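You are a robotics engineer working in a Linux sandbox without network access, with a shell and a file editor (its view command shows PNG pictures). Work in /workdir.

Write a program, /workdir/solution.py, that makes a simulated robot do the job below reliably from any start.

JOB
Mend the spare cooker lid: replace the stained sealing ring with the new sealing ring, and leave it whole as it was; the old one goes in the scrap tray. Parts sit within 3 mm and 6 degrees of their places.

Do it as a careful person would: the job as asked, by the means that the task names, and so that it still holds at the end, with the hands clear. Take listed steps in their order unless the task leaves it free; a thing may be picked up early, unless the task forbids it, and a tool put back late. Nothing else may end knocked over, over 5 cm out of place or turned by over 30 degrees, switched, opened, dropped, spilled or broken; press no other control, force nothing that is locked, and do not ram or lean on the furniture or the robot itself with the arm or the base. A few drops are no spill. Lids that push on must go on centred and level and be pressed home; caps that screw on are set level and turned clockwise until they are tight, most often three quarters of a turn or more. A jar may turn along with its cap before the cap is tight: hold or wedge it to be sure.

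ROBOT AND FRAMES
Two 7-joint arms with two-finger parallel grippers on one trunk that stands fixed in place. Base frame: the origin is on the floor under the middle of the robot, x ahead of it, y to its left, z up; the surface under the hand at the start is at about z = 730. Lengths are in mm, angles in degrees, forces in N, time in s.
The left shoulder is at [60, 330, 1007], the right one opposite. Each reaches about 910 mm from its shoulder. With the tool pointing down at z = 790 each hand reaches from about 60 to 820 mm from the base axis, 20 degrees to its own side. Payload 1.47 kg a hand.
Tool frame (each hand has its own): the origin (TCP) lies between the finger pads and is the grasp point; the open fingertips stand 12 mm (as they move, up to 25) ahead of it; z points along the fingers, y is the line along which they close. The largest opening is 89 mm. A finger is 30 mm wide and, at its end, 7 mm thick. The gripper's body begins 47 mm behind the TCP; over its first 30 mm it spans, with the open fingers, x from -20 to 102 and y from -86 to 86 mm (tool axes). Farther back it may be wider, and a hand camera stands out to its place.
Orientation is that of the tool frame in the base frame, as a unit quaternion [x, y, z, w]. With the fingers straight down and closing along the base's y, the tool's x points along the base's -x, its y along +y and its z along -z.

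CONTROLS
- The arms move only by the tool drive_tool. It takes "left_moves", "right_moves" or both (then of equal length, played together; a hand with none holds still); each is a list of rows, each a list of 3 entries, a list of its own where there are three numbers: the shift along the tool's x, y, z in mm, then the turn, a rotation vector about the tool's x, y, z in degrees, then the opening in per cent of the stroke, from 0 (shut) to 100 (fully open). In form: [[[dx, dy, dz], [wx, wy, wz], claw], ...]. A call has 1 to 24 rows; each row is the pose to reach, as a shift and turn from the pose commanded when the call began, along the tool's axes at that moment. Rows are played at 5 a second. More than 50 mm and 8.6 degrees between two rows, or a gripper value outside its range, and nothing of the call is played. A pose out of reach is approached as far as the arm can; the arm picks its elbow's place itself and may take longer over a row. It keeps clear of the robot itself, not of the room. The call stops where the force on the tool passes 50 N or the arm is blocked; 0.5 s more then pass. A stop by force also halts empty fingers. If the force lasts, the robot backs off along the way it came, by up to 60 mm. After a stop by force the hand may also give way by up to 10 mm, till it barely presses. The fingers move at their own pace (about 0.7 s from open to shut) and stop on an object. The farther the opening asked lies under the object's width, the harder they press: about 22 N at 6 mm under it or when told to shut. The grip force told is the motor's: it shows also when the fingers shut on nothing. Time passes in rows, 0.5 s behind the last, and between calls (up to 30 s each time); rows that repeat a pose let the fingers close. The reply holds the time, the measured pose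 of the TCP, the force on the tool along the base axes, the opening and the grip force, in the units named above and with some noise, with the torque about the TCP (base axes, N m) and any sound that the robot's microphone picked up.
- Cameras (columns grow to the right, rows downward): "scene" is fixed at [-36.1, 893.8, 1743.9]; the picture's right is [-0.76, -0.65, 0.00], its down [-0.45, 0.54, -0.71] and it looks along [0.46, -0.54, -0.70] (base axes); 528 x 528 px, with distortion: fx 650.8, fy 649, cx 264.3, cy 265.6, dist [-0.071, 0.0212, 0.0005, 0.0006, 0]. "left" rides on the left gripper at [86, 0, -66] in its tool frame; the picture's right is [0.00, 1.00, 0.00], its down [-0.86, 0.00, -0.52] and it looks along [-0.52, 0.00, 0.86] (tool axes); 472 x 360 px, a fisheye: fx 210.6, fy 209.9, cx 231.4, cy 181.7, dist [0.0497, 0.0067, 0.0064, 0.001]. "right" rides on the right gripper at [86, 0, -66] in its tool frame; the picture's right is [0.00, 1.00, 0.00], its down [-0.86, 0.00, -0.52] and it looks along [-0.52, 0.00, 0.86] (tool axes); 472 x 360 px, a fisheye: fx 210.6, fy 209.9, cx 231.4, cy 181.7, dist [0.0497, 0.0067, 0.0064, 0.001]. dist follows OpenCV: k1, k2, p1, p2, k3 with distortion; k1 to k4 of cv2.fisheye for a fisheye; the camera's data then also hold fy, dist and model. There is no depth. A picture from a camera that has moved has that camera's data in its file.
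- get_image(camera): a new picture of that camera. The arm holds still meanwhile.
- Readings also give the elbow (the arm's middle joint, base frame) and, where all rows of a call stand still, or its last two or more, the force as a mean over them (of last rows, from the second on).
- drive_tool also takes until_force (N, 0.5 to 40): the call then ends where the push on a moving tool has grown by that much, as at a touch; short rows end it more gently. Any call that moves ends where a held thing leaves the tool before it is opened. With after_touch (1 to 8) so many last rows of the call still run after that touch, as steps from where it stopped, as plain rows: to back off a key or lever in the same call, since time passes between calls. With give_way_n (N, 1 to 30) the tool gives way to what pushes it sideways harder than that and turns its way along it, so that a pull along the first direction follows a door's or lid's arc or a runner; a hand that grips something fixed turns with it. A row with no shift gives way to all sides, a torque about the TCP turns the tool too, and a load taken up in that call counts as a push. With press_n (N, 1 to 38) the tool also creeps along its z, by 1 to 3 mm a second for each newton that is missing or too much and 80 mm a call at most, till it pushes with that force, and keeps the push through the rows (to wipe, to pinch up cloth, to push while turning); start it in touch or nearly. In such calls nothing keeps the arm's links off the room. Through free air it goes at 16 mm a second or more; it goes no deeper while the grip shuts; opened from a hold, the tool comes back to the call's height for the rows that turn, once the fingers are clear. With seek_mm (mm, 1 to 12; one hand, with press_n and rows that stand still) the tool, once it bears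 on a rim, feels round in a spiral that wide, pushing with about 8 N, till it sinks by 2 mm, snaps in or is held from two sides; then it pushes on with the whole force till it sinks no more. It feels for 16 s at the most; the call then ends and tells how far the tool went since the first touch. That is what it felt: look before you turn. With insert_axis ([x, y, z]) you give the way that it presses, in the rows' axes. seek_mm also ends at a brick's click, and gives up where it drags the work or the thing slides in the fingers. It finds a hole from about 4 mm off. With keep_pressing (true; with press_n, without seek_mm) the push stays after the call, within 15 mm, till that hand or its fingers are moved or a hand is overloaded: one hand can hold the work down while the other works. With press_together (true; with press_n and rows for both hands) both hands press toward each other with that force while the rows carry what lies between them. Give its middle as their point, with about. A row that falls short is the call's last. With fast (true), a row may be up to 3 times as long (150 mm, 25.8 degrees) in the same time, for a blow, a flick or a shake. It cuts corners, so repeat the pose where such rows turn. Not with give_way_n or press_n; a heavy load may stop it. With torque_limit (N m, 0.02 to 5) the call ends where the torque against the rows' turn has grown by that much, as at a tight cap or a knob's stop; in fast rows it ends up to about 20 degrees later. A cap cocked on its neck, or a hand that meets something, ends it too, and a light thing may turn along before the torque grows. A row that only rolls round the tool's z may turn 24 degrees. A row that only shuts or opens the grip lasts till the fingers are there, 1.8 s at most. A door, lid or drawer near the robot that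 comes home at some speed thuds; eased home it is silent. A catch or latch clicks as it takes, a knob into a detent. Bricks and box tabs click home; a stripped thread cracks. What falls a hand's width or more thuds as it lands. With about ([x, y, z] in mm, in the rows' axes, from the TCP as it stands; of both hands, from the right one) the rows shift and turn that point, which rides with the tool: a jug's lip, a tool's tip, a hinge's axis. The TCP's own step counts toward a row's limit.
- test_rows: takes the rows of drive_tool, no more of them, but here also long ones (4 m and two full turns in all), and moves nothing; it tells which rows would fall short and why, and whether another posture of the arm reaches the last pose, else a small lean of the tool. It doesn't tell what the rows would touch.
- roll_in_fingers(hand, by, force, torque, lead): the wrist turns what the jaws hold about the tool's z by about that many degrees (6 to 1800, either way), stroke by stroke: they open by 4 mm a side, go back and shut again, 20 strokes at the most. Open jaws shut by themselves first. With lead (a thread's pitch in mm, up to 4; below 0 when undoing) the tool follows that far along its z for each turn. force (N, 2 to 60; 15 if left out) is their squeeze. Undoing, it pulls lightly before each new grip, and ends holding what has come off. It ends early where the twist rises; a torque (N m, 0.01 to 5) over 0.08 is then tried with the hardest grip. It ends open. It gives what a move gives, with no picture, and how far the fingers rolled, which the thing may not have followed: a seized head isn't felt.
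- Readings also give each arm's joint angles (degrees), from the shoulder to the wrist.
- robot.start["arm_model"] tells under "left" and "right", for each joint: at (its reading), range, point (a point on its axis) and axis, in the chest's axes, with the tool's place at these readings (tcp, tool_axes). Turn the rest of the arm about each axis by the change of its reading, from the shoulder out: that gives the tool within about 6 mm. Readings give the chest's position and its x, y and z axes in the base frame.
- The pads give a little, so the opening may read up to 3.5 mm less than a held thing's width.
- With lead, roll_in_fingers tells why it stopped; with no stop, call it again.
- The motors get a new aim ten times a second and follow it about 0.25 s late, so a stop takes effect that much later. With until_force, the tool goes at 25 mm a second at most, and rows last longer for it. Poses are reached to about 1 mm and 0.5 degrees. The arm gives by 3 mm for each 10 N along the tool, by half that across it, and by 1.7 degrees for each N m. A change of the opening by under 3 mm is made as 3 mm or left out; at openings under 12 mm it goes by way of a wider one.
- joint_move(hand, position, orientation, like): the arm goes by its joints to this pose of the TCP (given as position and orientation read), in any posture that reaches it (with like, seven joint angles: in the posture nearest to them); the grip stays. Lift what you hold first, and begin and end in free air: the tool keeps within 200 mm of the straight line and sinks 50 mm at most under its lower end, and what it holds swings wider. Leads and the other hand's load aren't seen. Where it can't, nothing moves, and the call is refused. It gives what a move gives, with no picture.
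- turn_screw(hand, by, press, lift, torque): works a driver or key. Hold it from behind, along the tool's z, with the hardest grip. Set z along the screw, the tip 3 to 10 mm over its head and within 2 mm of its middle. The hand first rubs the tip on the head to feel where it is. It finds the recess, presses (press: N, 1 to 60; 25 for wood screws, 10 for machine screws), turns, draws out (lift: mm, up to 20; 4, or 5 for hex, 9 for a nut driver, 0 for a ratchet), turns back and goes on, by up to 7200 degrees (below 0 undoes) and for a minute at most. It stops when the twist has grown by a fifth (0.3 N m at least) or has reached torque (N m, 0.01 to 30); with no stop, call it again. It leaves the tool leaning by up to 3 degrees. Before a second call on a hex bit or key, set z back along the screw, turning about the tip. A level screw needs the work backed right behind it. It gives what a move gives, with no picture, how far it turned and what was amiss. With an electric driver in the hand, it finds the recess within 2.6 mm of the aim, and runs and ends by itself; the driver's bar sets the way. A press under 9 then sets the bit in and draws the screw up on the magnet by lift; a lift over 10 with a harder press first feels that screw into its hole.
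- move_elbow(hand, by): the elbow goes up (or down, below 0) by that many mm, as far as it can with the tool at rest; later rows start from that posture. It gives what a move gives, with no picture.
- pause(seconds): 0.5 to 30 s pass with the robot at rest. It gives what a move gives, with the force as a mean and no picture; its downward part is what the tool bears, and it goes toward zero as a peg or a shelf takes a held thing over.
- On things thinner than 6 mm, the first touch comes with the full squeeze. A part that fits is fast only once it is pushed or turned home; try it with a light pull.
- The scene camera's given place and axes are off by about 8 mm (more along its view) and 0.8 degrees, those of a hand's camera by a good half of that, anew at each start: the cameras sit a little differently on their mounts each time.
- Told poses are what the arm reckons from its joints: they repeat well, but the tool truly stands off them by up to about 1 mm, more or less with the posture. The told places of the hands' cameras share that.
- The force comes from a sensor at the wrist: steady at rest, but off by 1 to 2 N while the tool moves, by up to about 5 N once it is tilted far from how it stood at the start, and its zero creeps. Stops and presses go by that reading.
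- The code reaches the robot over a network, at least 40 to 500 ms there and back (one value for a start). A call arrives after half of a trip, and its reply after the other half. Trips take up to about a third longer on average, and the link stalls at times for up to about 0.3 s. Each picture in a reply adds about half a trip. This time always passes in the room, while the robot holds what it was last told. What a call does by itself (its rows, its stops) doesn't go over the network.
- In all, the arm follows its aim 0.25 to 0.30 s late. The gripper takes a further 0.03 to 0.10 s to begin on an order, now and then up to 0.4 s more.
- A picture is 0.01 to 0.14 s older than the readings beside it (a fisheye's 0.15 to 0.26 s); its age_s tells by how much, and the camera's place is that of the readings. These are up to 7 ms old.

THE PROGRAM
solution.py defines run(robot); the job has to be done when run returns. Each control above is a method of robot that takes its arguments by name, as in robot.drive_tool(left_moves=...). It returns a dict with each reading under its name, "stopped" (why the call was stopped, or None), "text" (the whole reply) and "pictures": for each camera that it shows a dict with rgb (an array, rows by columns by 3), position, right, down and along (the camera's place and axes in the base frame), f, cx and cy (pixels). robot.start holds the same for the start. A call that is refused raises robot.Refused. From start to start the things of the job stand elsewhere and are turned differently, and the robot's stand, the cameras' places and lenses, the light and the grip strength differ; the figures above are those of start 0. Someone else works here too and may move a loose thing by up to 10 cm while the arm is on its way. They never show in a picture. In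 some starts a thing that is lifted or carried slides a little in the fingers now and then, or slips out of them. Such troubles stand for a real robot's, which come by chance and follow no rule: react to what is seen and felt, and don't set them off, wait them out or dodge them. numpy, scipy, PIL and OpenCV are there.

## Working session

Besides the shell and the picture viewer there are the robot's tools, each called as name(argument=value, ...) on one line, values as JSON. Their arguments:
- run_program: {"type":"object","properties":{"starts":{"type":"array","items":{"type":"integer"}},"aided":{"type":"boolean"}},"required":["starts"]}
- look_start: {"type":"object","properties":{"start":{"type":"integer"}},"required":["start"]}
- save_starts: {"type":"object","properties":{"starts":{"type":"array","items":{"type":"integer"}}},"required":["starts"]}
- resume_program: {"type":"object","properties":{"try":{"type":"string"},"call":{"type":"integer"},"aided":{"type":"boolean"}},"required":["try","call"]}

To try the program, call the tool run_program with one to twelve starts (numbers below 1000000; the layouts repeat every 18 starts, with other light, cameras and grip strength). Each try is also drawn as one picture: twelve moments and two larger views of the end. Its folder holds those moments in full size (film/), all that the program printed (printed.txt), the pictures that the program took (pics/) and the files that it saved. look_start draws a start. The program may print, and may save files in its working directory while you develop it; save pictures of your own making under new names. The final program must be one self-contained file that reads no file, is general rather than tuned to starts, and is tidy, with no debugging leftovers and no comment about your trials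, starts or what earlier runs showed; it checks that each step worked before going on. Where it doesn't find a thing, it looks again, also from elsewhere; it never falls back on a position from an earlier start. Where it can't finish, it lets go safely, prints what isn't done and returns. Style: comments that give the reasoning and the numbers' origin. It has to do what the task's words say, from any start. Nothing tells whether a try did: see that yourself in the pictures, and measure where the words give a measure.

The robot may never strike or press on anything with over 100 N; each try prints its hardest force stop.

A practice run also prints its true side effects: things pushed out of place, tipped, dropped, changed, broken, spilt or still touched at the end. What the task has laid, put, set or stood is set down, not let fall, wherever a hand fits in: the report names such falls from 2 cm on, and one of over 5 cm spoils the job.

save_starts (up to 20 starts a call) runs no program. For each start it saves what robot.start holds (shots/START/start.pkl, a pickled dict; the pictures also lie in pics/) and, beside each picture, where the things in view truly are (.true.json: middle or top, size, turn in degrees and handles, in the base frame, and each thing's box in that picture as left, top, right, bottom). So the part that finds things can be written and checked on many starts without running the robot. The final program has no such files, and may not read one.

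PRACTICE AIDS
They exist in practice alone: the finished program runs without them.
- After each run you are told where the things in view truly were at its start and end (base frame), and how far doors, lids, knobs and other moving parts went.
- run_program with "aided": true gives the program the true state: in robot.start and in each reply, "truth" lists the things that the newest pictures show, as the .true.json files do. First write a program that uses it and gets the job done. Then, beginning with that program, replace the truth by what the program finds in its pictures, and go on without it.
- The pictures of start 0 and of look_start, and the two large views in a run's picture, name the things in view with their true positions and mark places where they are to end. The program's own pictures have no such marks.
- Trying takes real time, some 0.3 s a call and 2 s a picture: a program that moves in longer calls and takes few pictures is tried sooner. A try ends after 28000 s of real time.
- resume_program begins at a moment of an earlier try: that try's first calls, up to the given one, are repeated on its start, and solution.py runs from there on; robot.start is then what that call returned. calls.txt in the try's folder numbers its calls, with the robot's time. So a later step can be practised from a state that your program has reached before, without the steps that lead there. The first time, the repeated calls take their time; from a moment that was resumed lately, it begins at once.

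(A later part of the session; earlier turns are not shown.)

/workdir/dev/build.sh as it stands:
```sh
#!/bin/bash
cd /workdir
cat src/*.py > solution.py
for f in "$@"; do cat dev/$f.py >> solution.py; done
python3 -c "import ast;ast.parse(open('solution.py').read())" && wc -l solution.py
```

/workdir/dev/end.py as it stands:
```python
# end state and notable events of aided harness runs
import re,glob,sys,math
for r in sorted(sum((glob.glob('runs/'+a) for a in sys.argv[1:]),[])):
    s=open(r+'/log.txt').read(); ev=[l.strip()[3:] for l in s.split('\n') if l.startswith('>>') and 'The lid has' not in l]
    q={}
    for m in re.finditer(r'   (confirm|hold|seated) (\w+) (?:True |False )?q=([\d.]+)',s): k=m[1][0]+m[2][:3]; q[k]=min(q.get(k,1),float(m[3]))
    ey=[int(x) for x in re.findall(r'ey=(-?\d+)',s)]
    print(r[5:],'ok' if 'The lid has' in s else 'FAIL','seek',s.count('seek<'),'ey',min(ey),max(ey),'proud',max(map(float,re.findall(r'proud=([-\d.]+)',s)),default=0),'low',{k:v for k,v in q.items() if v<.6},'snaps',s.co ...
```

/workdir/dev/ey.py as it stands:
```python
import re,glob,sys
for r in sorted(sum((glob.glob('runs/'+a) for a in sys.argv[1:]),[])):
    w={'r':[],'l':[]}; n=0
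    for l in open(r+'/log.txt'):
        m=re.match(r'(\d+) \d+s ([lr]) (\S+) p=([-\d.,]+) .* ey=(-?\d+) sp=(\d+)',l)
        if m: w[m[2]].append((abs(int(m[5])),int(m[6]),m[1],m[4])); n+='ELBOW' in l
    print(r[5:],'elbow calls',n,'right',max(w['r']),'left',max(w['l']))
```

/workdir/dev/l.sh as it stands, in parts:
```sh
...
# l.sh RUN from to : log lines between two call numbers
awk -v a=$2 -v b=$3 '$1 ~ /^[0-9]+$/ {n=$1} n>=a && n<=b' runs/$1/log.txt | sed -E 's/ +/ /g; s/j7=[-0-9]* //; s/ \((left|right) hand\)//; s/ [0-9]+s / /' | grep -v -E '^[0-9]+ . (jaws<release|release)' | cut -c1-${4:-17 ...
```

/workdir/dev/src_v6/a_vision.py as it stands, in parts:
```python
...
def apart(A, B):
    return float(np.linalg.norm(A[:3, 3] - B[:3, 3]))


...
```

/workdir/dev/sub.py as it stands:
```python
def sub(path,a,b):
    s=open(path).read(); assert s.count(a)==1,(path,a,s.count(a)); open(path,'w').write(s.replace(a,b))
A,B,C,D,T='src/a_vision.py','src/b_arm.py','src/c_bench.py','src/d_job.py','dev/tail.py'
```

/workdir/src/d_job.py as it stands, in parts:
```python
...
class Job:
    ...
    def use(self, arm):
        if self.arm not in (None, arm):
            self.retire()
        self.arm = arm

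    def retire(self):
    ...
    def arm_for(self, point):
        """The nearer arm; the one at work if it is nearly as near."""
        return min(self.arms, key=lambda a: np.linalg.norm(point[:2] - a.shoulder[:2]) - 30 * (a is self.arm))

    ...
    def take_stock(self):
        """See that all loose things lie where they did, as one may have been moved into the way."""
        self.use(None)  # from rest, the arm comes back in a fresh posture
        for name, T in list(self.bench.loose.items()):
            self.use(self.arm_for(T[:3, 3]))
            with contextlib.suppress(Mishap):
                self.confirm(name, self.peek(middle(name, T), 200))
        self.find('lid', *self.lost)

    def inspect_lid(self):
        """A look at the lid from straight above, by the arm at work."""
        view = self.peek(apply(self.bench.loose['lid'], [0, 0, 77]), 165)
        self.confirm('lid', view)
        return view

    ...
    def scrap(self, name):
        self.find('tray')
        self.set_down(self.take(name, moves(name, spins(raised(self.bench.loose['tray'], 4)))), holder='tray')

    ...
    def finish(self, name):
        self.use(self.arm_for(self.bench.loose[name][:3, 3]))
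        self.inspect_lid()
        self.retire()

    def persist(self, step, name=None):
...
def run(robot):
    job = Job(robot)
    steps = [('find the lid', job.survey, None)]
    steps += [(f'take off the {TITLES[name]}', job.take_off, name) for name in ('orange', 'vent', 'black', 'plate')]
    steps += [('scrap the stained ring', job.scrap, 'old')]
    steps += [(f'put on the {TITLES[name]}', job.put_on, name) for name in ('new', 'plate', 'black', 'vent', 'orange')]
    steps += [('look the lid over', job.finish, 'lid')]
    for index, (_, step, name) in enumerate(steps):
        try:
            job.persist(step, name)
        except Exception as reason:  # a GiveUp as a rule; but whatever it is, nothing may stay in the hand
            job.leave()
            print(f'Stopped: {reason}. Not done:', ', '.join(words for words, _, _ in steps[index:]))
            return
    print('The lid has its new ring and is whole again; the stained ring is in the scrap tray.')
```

```bash
cd /workdir && python3 - <<'E'
exec(open('dev/sub.py').read())
sub(D,'''        self.use(self.arm_for(self.bench.loose[name][:3, 3]))
        self.inspect_lid()
        self.retire()
''','''        """A last look at everything, as the stained ring must still be in the tray; then the hands go away."""
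        self.take_stock()
        if apart(self.bench.loose[name], self.bench.loose['tray']) > 17:  # it has 10 to spare on each side
            self.scrap(name)
        self.use(None)
''')
sub(D,"[('look the lid over', job.finish, 'lid')]","[('look it all over', job.finish, 'old')]")
sub(D,'''"""See that all loose things lie where they did, as one may have been moved into the way."""''','''"""See that all loose things lie where they did, as someone may have moved one."""''')
E
dev/build.sh tail
```

```text
1641 solution.py
```

run_program(starts=[56,57,58,59,60,61,62,63,64,65,66,67], aided=true)

```text
start 56: the program ran to its end; ended at 457 s after 237 calls; force stops 0; side effects: none; picture: runs/034_start56/film.png
truly, at the start (base frame, mm): new sealing ring middle [631.0, 294.0, 738.0], turned 117.0 degrees; liner plate middle [650.0, -60.0, 814.0], turned -90.0 degrees; liner retaining cap middle [650.0, -60.0, 833.0], turned -90.0 degrees; vent shield middle [650.0, -4.0, 817.0], turned -90.0 degrees; float valve cap middle [690.0, -100.0, 815.0], turned -90.0 degrees; stained sealing ring middle [650.0, -60.0, 796.0], turned -90.0 degrees; scrap top [587.0, -329.0, 734.0], turned -89.0 degrees; spare cooker lid middle [650.0, -60.0, 787.0], turned -90.0 degrees; scrap tray middle [587.0, -329.0, 740.0], turned -89.0 degrees
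truly, at the end (base frame, mm): new sealing ring middle [649.0, -60.0, 796.0], turned 118.0 degrees; liner plate middle [649.0, -60.0, 814.0], turned -89.0 degrees; liner retaining cap middle [649.0, -60.0, 833.0], turned -89.0 degrees; vent shield middle [649.0, -4.0, 817.0], turned -89.0 degrees; float valve cap middle [689.0, -100.0, 815.0], turned -88.0 degrees; stained sealing ring middle [589.0, -327.0, 742.0], turned -88.0 degrees; scrap top [587.0, -329.0, 734.0], turned -89.0 degrees
The lid has its new ring and is whole again; the stained ring is in the scrap tray.

start 57: the program ran to its end; ended at 509 s after 238 calls; force stops 0; side effects: none; picture: runs/034_start57/film.png
truly, at the start (base frame, mm): new sealing ring middle [582.0, 326.0, 738.0], turned 45.0 degrees; liner plate middle [600.0, 40.0, 814.0], turned -90.0 degrees; liner retaining cap middle [600.0, 40.0, 833.0], turned -90.0 degrees; vent shield middle [600.0, 96.0, 817.0], turned -90.0 degrees; float valve cap middle [640.0, 0.0, 815.0], turned -90.0 degrees; stained sealing ring middle [600.0, 40.0, 796.0], turned -90.0 degrees; scrap top [660.0, -247.0, 734.0], turned -88.0 degrees; spare cooker lid middle [600.0, 40.0, 787.0], turned -90.0 degrees; scrap tray middle [660.0, -247.0, 740.0], turned -88.0 degrees
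truly, at the end (base frame, mm): new sealing ring middle [598.0, 40.0, 796.0], turned 46.0 degrees; liner plate middle [599.0, 41.0, 814.0], turned -90.0 degrees; liner retaining cap middle [599.0, 41.0, 833.0], turned -90.0 degrees; vent shield middle [599.0, 97.0, 817.0], turned -91.0 degrees; float valve cap middle [639.0, 1.0, 815.0], turned -93.0 degrees; stained sealing ring middle [661.0, -245.0, 742.0], turned -88.0 degrees; scrap top [660.0, -247.0, 734.0], turned -88.0 degrees
The lid has its new ring and is whole again; the stained ring is in the scrap tray.

start 58: the program ran to its end; ended at 433 s after 236 calls; force stops 0; side effects: none; picture: runs/034_start58/film.png
truly, at the start (base frame, mm): new sealing ring middle [483.0, 330.0, 738.0], turned -121.0 degrees; liner plate middle [550.0, -10.0, 814.0], turned -90.0 degrees; liner retaining cap middle [550.0, -10.0, 833.0], turned -90.0 degrees; vent shield middle [550.0, 46.0, 817.0], turned -90.0 degrees; float valve cap middle [590.0, -50.0, 815.0], turned -90.0 degrees; stained sealing ring middle [550.0, -10.0, 796.0], turned -90.0 degrees; scrap top [524.0, -322.0, 734.0], turned -111.0 degrees; spare cooker lid middle [550.0, -10.0, 787.0], turned -90.0 degrees; scrap tray middle [524.0, -322.0, 740.0], turned -111.0 degrees
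truly, at the end (base frame, mm): new sealing ring middle [548.0, -11.0, 796.0], turned -120.0 degrees; liner plate middle [548.0, -10.0, 814.0], turned -90.0 degrees; liner retaining cap middle [549.0, -11.0, 833.0], turned -90.0 degrees; vent shield middle [548.0, 45.0, 817.0], turned -93.0 degrees; float valve cap middle [589.0, -51.0, 815.0], turned -85.0 degrees; stained sealing ring middle [523.0, -325.0, 742.0], turned -112.0 degrees; scrap top [524.0, -322.0, 734.0], turned -111.0 degrees
The lid has its new ring and is whole again; the stained ring is in the scrap tray.

start 59: the program ran to its end; ended at 527 s after 258 calls; force stops 0; side effects: none; picture: runs/034_start59/film.png
truly, at the start (base frame, mm): new sealing ring middle [567.0, 293.0, 738.0], turned 20.0 degrees; liner plate middle [550.0, -10.0, 814.0], turned -90.0 degrees; liner retaining cap middle [550.0, -10.0, 833.0], turned -90.0 degrees; vent shield middle [550.0, 46.0, 817.0], turned -90.0 degrees; float valve cap middle [590.0, -50.0, 815.0], turned -90.0 degrees; stained sealing ring middle [550.0, -10.0, 796.0], turned -90.0 degrees; scrap top [633.0, -319.0, 734.0], turned -92.0 degrees; spare cooker lid middle [550.0, -10.0, 787.0], turned -90.0 degrees
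truly, at the end (base frame, mm): new sealing ring middle [549.0, -11.0, 796.0], turned 20.0 degrees; liner plate middle [550.0, -11.0, 814.0], turned -90.0 degrees; liner retaining cap middle [549.0, -11.0, 833.0], turned -78.0 degrees; vent shield middle [549.0, 45.0, 817.0], turned -91.0 degrees; float valve cap middle [589.0, -51.0, 815.0], turned -89.0 degrees; stained sealing ring middle [635.0, -320.0, 742.0], turned -92.0 degrees; scrap top [633.0, -319.0, 734.0], turned -92.0 degrees
liner plate: it is not in the hand; trying again
The lid has its new ring and is whole again; the stained ring is in the scrap tray.

start 60: the program ran to its end; ended at 469 s after 236 calls; force stops 0; side effects: none; picture: runs/034_start60/film.png
truly, at the start (base frame, mm): new sealing ring middle [569.0, 266.0, 738.0], turned -51.0 degrees; liner plate middle [600.0, -60.0, 814.0], turned -90.0 degrees; liner retaining cap middle [600.0, -60.0, 833.0], turned -90.0 degrees; vent shield middle [600.0, -4.0, 817.0], turned -90.0 degrees; float valve cap middle [640.0, -100.0, 815.0], turned -90.0 degrees; stained sealing ring middle [600.0, -60.0, 796.0], turned -90.0 degrees; scrap top [648.0, -337.0, 734.0], turned -83.0 degrees; spare cooker lid middle [600.0, -60.0, 787.0], turned -90.0 degrees; scrap tray middle [648.0, -337.0, 740.0], turned -83.0 degrees
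truly, at the end (base frame, mm): new sealing ring middle [600.0, -61.0, 796.0], turned -52.0 degrees; liner plate middle [600.0, -60.0, 814.0], turned -90.0 degrees; liner retaining cap middle [599.0, -60.0, 833.0], turned -91.0 degrees; vent shield middle [599.0, -4.0, 817.0], turned -89.0 degrees; float valve cap middle [640.0, -100.0, 815.0], turned -88.0 degrees; stained sealing ring middle [647.0, -339.0, 742.0], turned 8.0 degrees; scrap top [648.0, -337.0, 734.0], turned -83.0 degrees
The lid has its new ring and is whole again; the stained ring is in the scrap tray.

start 61: the program ran to its end; ended at 900 s after 431 calls; force stops 0; side effects: none; picture: runs/034_start61/film.png
truly, at the start (base frame, mm): new sealing ring middle [655.0, 289.0, 738.0], turned -82.0 degrees; liner plate middle [650.0, -10.0, 814.0], turned -90.0 degrees; liner retaining cap middle [650.0, -10.0, 833.0], turned -90.0 degrees; vent shield middle [650.0, 46.0, 817.0], turned -90.0 degrees; float valve cap middle [690.0, -50.0, 815.0], turned -90.0 degrees; stained sealing ring middle [650.0, -10.0, 796.0], turned -90.0 degrees; scrap top [610.0, -275.0, 734.0], turned -86.0 degrees; spare cooker lid middle [650.0, -10.0, 787.0], turned -90.0 degrees; scrap tray middle [610.0, -275.0, 740.0], turned -86.0 degrees
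truly, at the end (base frame, mm): new sealing ring middle [648.0, -11.0, 796.0], turned -83.0 degrees; liner plate middle [650.0, -10.0, 814.0], turned -91.0 degrees; liner retaining cap middle [649.0, -10.0, 833.0], turned -91.0 degrees; vent shield middle [650.0, 46.0, 817.0], turned -108.0 degrees; float valve cap middle [689.0, -50.0, 815.0], turned -90.0 degrees; stained sealing ring middle [610.0, -274.0, 742.0], turned -87.0 degrees; scrap top [610.0, -275.0, 734.0], turned -86.0 degrees
vent shield: it is not in the hand; trying again
vent shield: the fingers did not get hold of it; trying again
liner plate: it is not in the hand; trying again
The lid has its new ring and is whole again; the stained ring is in the scrap tray.

start 62: the program ran to its end; ended at 497 s after 240 calls; force stops 0; side effects: none; picture: runs/034_start62/film.png
truly, at the start (base frame, mm): new sealing ring middle [555.0, 283.0, 738.0], turned -5.0 degrees; liner plate middle [600.0, -60.0, 814.0], turned -90.0 degrees; liner retaining cap middle [600.0, -60.0, 833.0], turned -90.0 degrees; vent shield middle [600.0, -4.0, 817.0], turned -90.0 degrees; float valve cap middle [640.0, -100.0, 815.0], turned -90.0 degrees; stained sealing ring middle [600.0, -60.0, 796.0], turned -90.0 degrees; scrap top [582.0, -371.0, 734.0], turned -67.0 degrees; spare cooker lid middle [600.0, -60.0, 787.0], turned -90.0 degrees; scrap tray middle [582.0, -371.0, 740.0], turned -67.0 degrees
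truly, at the end (base frame, mm): new sealing ring middle [599.0, -61.0, 796.0], turned -6.0 degrees; liner plate middle [599.0, -61.0, 814.0], turned -90.0 degrees; liner retaining cap middle [599.0, -60.0, 833.0], turned -90.0 degrees; vent shield middle [599.0, -4.0, 817.0], turned -90.0 degrees; float valve cap middle [639.0, -101.0, 815.0], turned -89.0 degrees; stained sealing ring middle [583.0, -371.0, 742.0], turned -66.0 degrees; scrap top [582.0, -371.0, 734.0], turned -67.0 degrees
The lid has its new ring and is whole again; the stained ring is in the scrap tray.

start 63: the program ran to its end; ended at 452 s after 229 calls; force stops 0; side effects: none; picture: runs/034_start63/film.png
truly, at the start (base frame, mm): new sealing ring middle [452.0, 265.0, 738.0], turned -103.0 degrees; liner plate middle [550.0, -10.0, 814.0], turned -90.0 degrees; liner retaining cap middle [550.0, -10.0, 833.0], turned -90.0 degrees; vent shield middle [550.0, 46.0, 817.0], turned -90.0 degrees; float valve cap middle [590.0, -50.0, 815.0], turned -90.0 degrees; stained sealing ring middle [550.0, -10.0, 796.0], turned -90.0 degrees; scrap top [488.0, -319.0, 734.0], turned -84.0 degrees; scrap tray middle [488.0, -319.0, 740.0], turned -84.0 degrees; spare cooker lid middle [550.0, -10.0, 787.0], turned -90.0 degrees
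truly, at the end (base frame, mm): new sealing ring middle [551.0, -12.0, 796.0], turned -103.0 degrees; liner plate middle [552.0, -11.0, 814.0], turned -90.0 degrees; liner retaining cap middle [551.0, -11.0, 833.0], turned -90.0 degrees; vent shield middle [551.0, 45.0, 817.0], turned -90.0 degrees; float valve cap middle [591.0, -51.0, 815.0], turned -88.0 degrees; stained sealing ring middle [489.0, -322.0, 742.0], turned -85.0 degrees; scrap top [488.0, -319.0, 734.0], turned -84.0 degrees
The lid has its new ring and is whole again; the stained ring is in the scrap tray.

start 64: the program ran to its end; ended at 507 s after 262 calls; force stops 0; side effects: none; picture: runs/034_start64/film.png
truly, at the start (base frame, mm): new sealing ring middle [477.0, 329.0, 738.0], turned -66.0 degrees; liner plate middle [600.0, 40.0, 814.0], turned -90.0 degrees; liner retaining cap middle [600.0, 40.0, 833.0], turned -90.0 degrees; vent shield middle [600.0, 96.0, 817.0], turned -90.0 degrees; float valve cap middle [640.0, 0.0, 815.0], turned -90.0 degrees; stained sealing ring middle [600.0, 40.0, 796.0], turned -90.0 degrees; scrap top [550.0, -255.0, 734.0], turned -89.0 degrees; spare cooker lid middle [600.0, 40.0, 787.0], turned -90.0 degrees; scrap tray middle [550.0, -255.0, 740.0], turned -89.0 degrees
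truly, at the end (base frame, mm): new sealing ring middle [599.0, 41.0, 796.0], turned -66.0 degrees; liner plate middle [600.0, 41.0, 814.0], turned -90.0 degrees; liner retaining cap middle [599.0, 41.0, 833.0], turned -90.0 degrees; vent shield middle [599.0, 97.0, 817.0], turned -90.0 degrees; float valve cap middle [639.0, 1.0, 815.0], turned -92.0 degrees; stained sealing ring middle [551.0, -253.0, 742.0], turned -88.0 degrees; scrap top [550.0, -255.0, 734.0], turned -89.0 degrees
new ring: it is not in the hand; trying again
The lid has its new ring and is whole again; the stained ring is in the scrap tray.

start 65: the program ran to its end; ended at 526 s after 243 calls; force stops 0; side effects: none; picture: runs/034_start65/film.png
truly, at the start (base frame, mm): new sealing ring middle [623.0, 304.0, 738.0], turned 56.0 degrees; liner plate middle [650.0, -10.0, 814.0], turned -90.0 degrees; liner retaining cap middle [650.0, -10.0, 833.0], turned -90.0 degrees; vent shield middle [650.0, 46.0, 817.0], turned -90.0 degrees; float valve cap middle [690.0, -50.0, 815.0], turned -90.0 degrees; stained sealing ring middle [650.0, -10.0, 796.0], turned -90.0 degrees; scrap top [584.0, -309.0, 734.0], turned -61.0 degrees; spare cooker lid middle [650.0, -10.0, 787.0], turned -90.0 degrees; scrap tray middle [584.0, -309.0, 740.0], turned -61.0 degrees
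truly, at the end (base frame, mm): new sealing ring middle [649.0, -9.0, 796.0], turned 57.0 degrees; liner plate middle [650.0, -10.0, 814.0], turned -90.0 degrees; liner retaining cap middle [650.0, -9.0, 833.0], turned -90.0 degrees; vent shield middle [650.0, 47.0, 817.0], turned -90.0 degrees; float valve cap middle [690.0, -49.0, 815.0], turned -92.0 degrees; stained sealing ring middle [585.0, -307.0, 742.0], turned -62.0 degrees; scrap top [584.0, -309.0, 734.0], turned -61.0 degrees
The lid has its new ring and is whole again; the stained ring is in the scrap tray.

start 66: the program ran to its end; ended at 446 s after 238 calls; force stops 0; side effects: none; picture: runs/034_start66/film.png
truly, at the start (base frame, mm): new sealing ring middle [586.0, 318.0, 738.0], turned 67.0 degrees; liner plate middle [600.0, 40.0, 814.0], turned -90.0 degrees; liner retaining cap middle [600.0, 40.0, 833.0], turned -90.0 degrees; vent shield middle [600.0, 96.0, 817.0], turned -90.0 degrees; float valve cap middle [640.0, 0.0, 815.0], turned -90.0 degrees; stained sealing ring middle [600.0, 40.0, 796.0], turned -90.0 degrees; scrap top [515.0, -245.0, 734.0], turned -91.0 degrees; scrap tray middle [515.0, -245.0, 740.0], turned -91.0 degrees; spare cooker lid middle [600.0, 40.0, 787.0], turned -90.0 degrees
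truly, at the end (base frame, mm): new sealing ring middle [598.0, 41.0, 796.0], turned 68.0 degrees; liner plate middle [599.0, 42.0, 814.0], turned -90.0 degrees; liner retaining cap middle [599.0, 41.0, 833.0], turned -90.0 degrees; vent shield middle [599.0, 97.0, 817.0], turned -87.0 degrees; float valve cap middle [639.0, 2.0, 815.0], turned -93.0 degrees; stained sealing ring middle [514.0, -243.0, 742.0], turned -91.0 degrees; scrap top [515.0, -245.0, 734.0], turned -91.0 degrees
The lid has its new ring and is whole again; the stained ring is in the scrap tray.

start 67: the program ran to its end; ended at 476 s after 233 calls; force stops 0; side effects: none; picture: runs/034_start67/film.png
truly, at the start (base frame, mm): new sealing ring middle [524.0, 314.0, 738.0], turned -59.0 degrees; liner plate middle [600.0, -10.0, 814.0], turned -90.0 degrees; liner retaining cap middle [600.0, -10.0, 833.0], turned -90.0 degrees; vent shield middle [600.0, 46.0, 817.0], turned -90.0 degrees; float valve cap middle [640.0, -50.0, 815.0], turned -90.0 degrees; stained sealing ring middle [600.0, -10.0, 796.0], turned -90.0 degrees; scrap top [587.0, -283.0, 734.0], turned -82.0 degrees; spare cooker lid middle [600.0, -10.0, 787.0], turned -90.0 degrees; scrap tray middle [587.0, -283.0, 740.0], turned -82.0 degrees
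truly, at the end (base frame, mm): new sealing ring middle [598.0, -11.0, 796.0], turned -59.0 degrees; liner plate middle [600.0, -10.0, 814.0], turned -90.0 degrees; liner retaining cap middle [599.0, -10.0, 833.0], turned -90.0 degrees; vent shield middle [599.0, 46.0, 817.0], turned -87.0 degrees; float valve cap middle [639.0, -50.0, 815.0], turned -87.0 degrees; stained sealing ring middle [588.0, -282.0, 742.0], turned -82.0 degrees; scrap top [587.0, -283.0, 734.0], turned -82.0 degrees
The lid has its new ring and is whole again; the stained ring is in the scrap tray.
```

```bash
cd /workdir; python3 dev/end.py '034_*'; python3 dev/ey.py '034_*' | awk '{print $1,$4,$6,$(NF-3)}' | tr '\n' ';'; echo; for s in 56 57 58 60 62 63 65; do grep -E '^   confirm' runs/034_start$s/log.txt | tail -3 | awk '{printf "%s %s %s | ",$2,$3,$4}'; echo; done; grep -h '^   !' runs/034_*/log.txt; grep -E '^>>|   plan|recognise \w+ 3|left the tool|TOUCH.*take' runs/034_start61/log.txt | sed -E 's/ +/ /g; s/j7=[-0-9]* //; s/f=[-0-9.,]* w=[0-9.]* //' | cut -c1-170
```

```text
034_start56 ok seek 0 ey -335 356 proud -0.1 low {'hold': 0.59, 'hven': 0.53} snaps 3 
034_start57 ok seek 0 ey -374 341 proud 0.1 low {} snaps 3 
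034_start58 ok seek 0 ey -334 339 proud 0.1 low {} snaps 3 
034_start59 ok seek 0 ey -345 339 proud 0.4 low {} snaps 3 
034_start60 ok seek 0 ey -382 348 proud 0.1 low {'hven': 0.55} snaps 3 
034_start61 ok seek 0 ey -335 390 proud 0.21 low {} snaps 3 
034_start62 ok seek 0 ey -370 352 proud 0.1 low {} snaps 3 
034_start63 ok seek 1 ey -338 333 proud -0.0 low {} snaps 3 
034_start64 ok seek 0 ey -376 343 proud 0.1 low {} snaps 3 
034_start65 ok seek 0 ey -334 362 proud 0.1 low {} snaps 3 
034_start66 ok seek 0 ey -375 340 proud 0.2 low {} snaps 3 
034_start67 ok seek 0 ey -332 331 proud 0.1 low {} snaps 3 
034_start56 0 (335, (356,;034_start57 0 (374, (341,;034_start58 0 (334, (339,;034_start59 0 (345, (339,;034_start60 0 (382, (348,;034_start61 0 (335, (390,;034_start62 0 (370, (352,;034_start63 0 (338, (333,;034_start64 0 (376, (343,;034_start65 0 (334, (362,;034_start66 0 (375, (340,;034_start67 0 (332, (331,;
lid q=0.94 err=-0.2,0.1,0.5 | tray q=0.97 err=2.6,-0.8,1.0 | old q=0.80 err=0.5,0.2,-0.3 | 
lid q=0.96 err=0.1,-0.0,0.3 | tray q=1.00 err=1.8,-0.4,0.8 | old q=0.83 err=0.1,0.4,-0.7 | 
lid q=0.95 err=-0.4,-0.1,0.3 | tray q=0.96 err=1.2,-1.4,1.3 | old q=0.80 err=0.7,-0.2,-0.4 | 
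lid q=0.93 err=0.8,-0.4,0.4 | tray q=0.97 err=1.6,-1.3,0.9 | old q=0.79 err=0.7,0.1,-0.3 | 
lid q=0.94 err=0.7,-0.3,1.2 | tray q=1.00 err=2.8,-0.7,1.7 | old q=0.81 err=0.3,-0.9,0.5 | 
lid q=0.93 err=0.8,-0.4,0.1 | tray q=1.00 err=2.6,-1.2,0.7 | old q=0.81 err=0.5,0.2,-0.6 | 
lid q=0.91 err=0.5,0.3,1.1 | tray q=1.00 err=3.2,-0.4,1.4 | old q=0.80 err=0.8,0.0,0.2 | 
 plan orange right twist=46>24 lean=8 open=30 to=515,145,731
 plan vent left twist=-14>-9 lean=0 open=44 to=465,90,731
74 157s l hop<travel p=465.9,89.2,776.2 t=0 ey=275 sp=22 row 19 (left hand): the held thing left the tool vent:488,138,741/27/176 orange:516,144,738/-91/0
>> vent shield: it is not in the hand; trying again
 recognise vent 3 q=0.51 err=0.5,0.7,1.5 dyaw=-118.0 tilt=0.0/180
 plan vent left twist=54>71 lean=170 open=44 to=434,154,752
 recognise vent 3 q=0.67 err=0.6,0.3,0.2 dyaw=-73.0 tilt=84.9/86
 plan vent left twist=69>71 lean=75 open=44 to=438,158,742
 recognise vent 3 q=0.01 err=61.2,36.2,6.8 dyaw=5.2 tilt=90.0/0
 recognise vent 3 q=0.01 err=62.8,34.9,6.8 dyaw=-40.7 tilt=90.0/0
 recognise vent 3 q=0.60 err=347.2,-97.7,72.9 dyaw=-30.1 tilt=81.1/0
 plan vent right twist=1>-7 lean=127 open=44 to=433,153,749
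>> vent shield: the fingers did not get hold of it; trying again
 recognise vent 3 q=0.00 err=544.1,-468.7,1.5 dyaw=18.0 tilt=0.0/0
 recognise vent 3 q=0.00 err=582.9,-513.1,1.5 dyaw=18.0 tilt=0.0/0
 recognise vent 3 q=0.51 err=310.3,-57.0,76.2 dyaw=-8.3 tilt=89.5/0
 recognise vent 3 q=0.76 err=1.0,-0.8,1.5 dyaw=18.0 tilt=0.0/0
 plan black left twist=-0>0 lean=4 open=40 to=465,90,731
 plan plate left twist=-10>8 lean=4 open=48 to=415,-65,731
 plan old right twist=4>30 lean=0 open=26 to=612,-277,735
 plan new left twist=-15>12 lean=0 open=26 to=650,-9,789
 plan new left twist=-15>12 lean=0 open=26 to=650,-10,789
 plan plate left twist=8>-10 lean=4 open=48 to=650,-10,805
 plan plate left twist=8>-10 lean=4 open=48 to=650,-10,805
312 668s l hop<travel p=414.8,-63.9,855.3 t=4 ey=248 sp=27 row 5 (left hand): the held thing left the tool plate:415,-64,739/-93/0
>> liner plate: it is not in the hand; trying again
 recognise plate 3 q=1.00 err=0.1,0.1,0.6 dyaw=-0.0 tilt=0.1/0
 plan plate right twist=-10>1 lean=0 open=48 to=650,-10,805
 plan plate right twist=-10>1 lean=0 open=48 to=650,-9,805
 plan black right twist=-6>11 lean=0 open=40 to=650,-9,824
 plan vent left twist=2>-4 lean=0 open=44 to=650,46,808
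 plan orange right twist=-56>-34 lean=4 open=30 to=689,-50,808
>> The lid has its new ring and is whole again; the stained ring is in the scrap tray.
```

```bash
cd /workdir; ls; ls src dev runs | head -120; wc -l src/*.py; cat dev/build.sh
```

```text
dev
pics
runs
shots
solution.py
src
start0
v
dev:
aided.py
aided2.py
base.py
bd.sh
build.sh
caps.py
chart.py
col.py
drop.py
ds.py
e0.npy
elbow.py
end.py
ey.py
geo.py
l.sh
lg.sh
m1.py
m2.py
m3.py
mont.py
mounts.pkl
moved.py
src_v1
src_v2
src_v3
src_v4
src_v5
src_v6
sub.py
sum.sh
t1.py
t10.py
t11.py
t12.py
t13.py
t14.py
t15.py
t16.py
t17.py
t18.py
t19.py
t2.py
t20.py
t21.py
t22.py
t23.py
t24.py
t25.py
t26.py
t27.py
t28.py
t29.py
t3.py
t30.py
t4.py
t5.py
t6.py
t7.py
t8.py
t9.py
tail.py

runs:
002_start0
003_start0
004_start0
005_start0
006_start0
007_start0
008_start1
008_start15
008_start16
008_start2
008_start3
008_start4
009_start2
010_start1
010_start10
010_start14
010_start15
010_start17
010_start19
010_start2
010_start5
010_start6
010_start7
010_start8
010_start9
011_start5
012_start8
013_start8
014_start0
015_start0
016_start0
017_start0
017_start1
017_start7
018_start1
018_start15
018_start19
018_start7
019_start15
019_start2
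019_start3
019_start4
019_start5
019_start6
019_start7
019_start8
020_start15
020_start3
020_start5
020_start6
020_start8
020_start9
021_start0
021_start1
021_start10
  483 src/a_vision.py
  186 src/b_arm.py
  153 src/c_bench.py
  741 src/d_job.py
 1563 total
#!/bin/bash
cd /workdir
cat src/*.py > solution.py
for f in "$@"; do cat dev/$f.py >> solution.py; done
python3 -c "import ast;ast.parse(open('solution.py').read())" && wc -l solution.py
```

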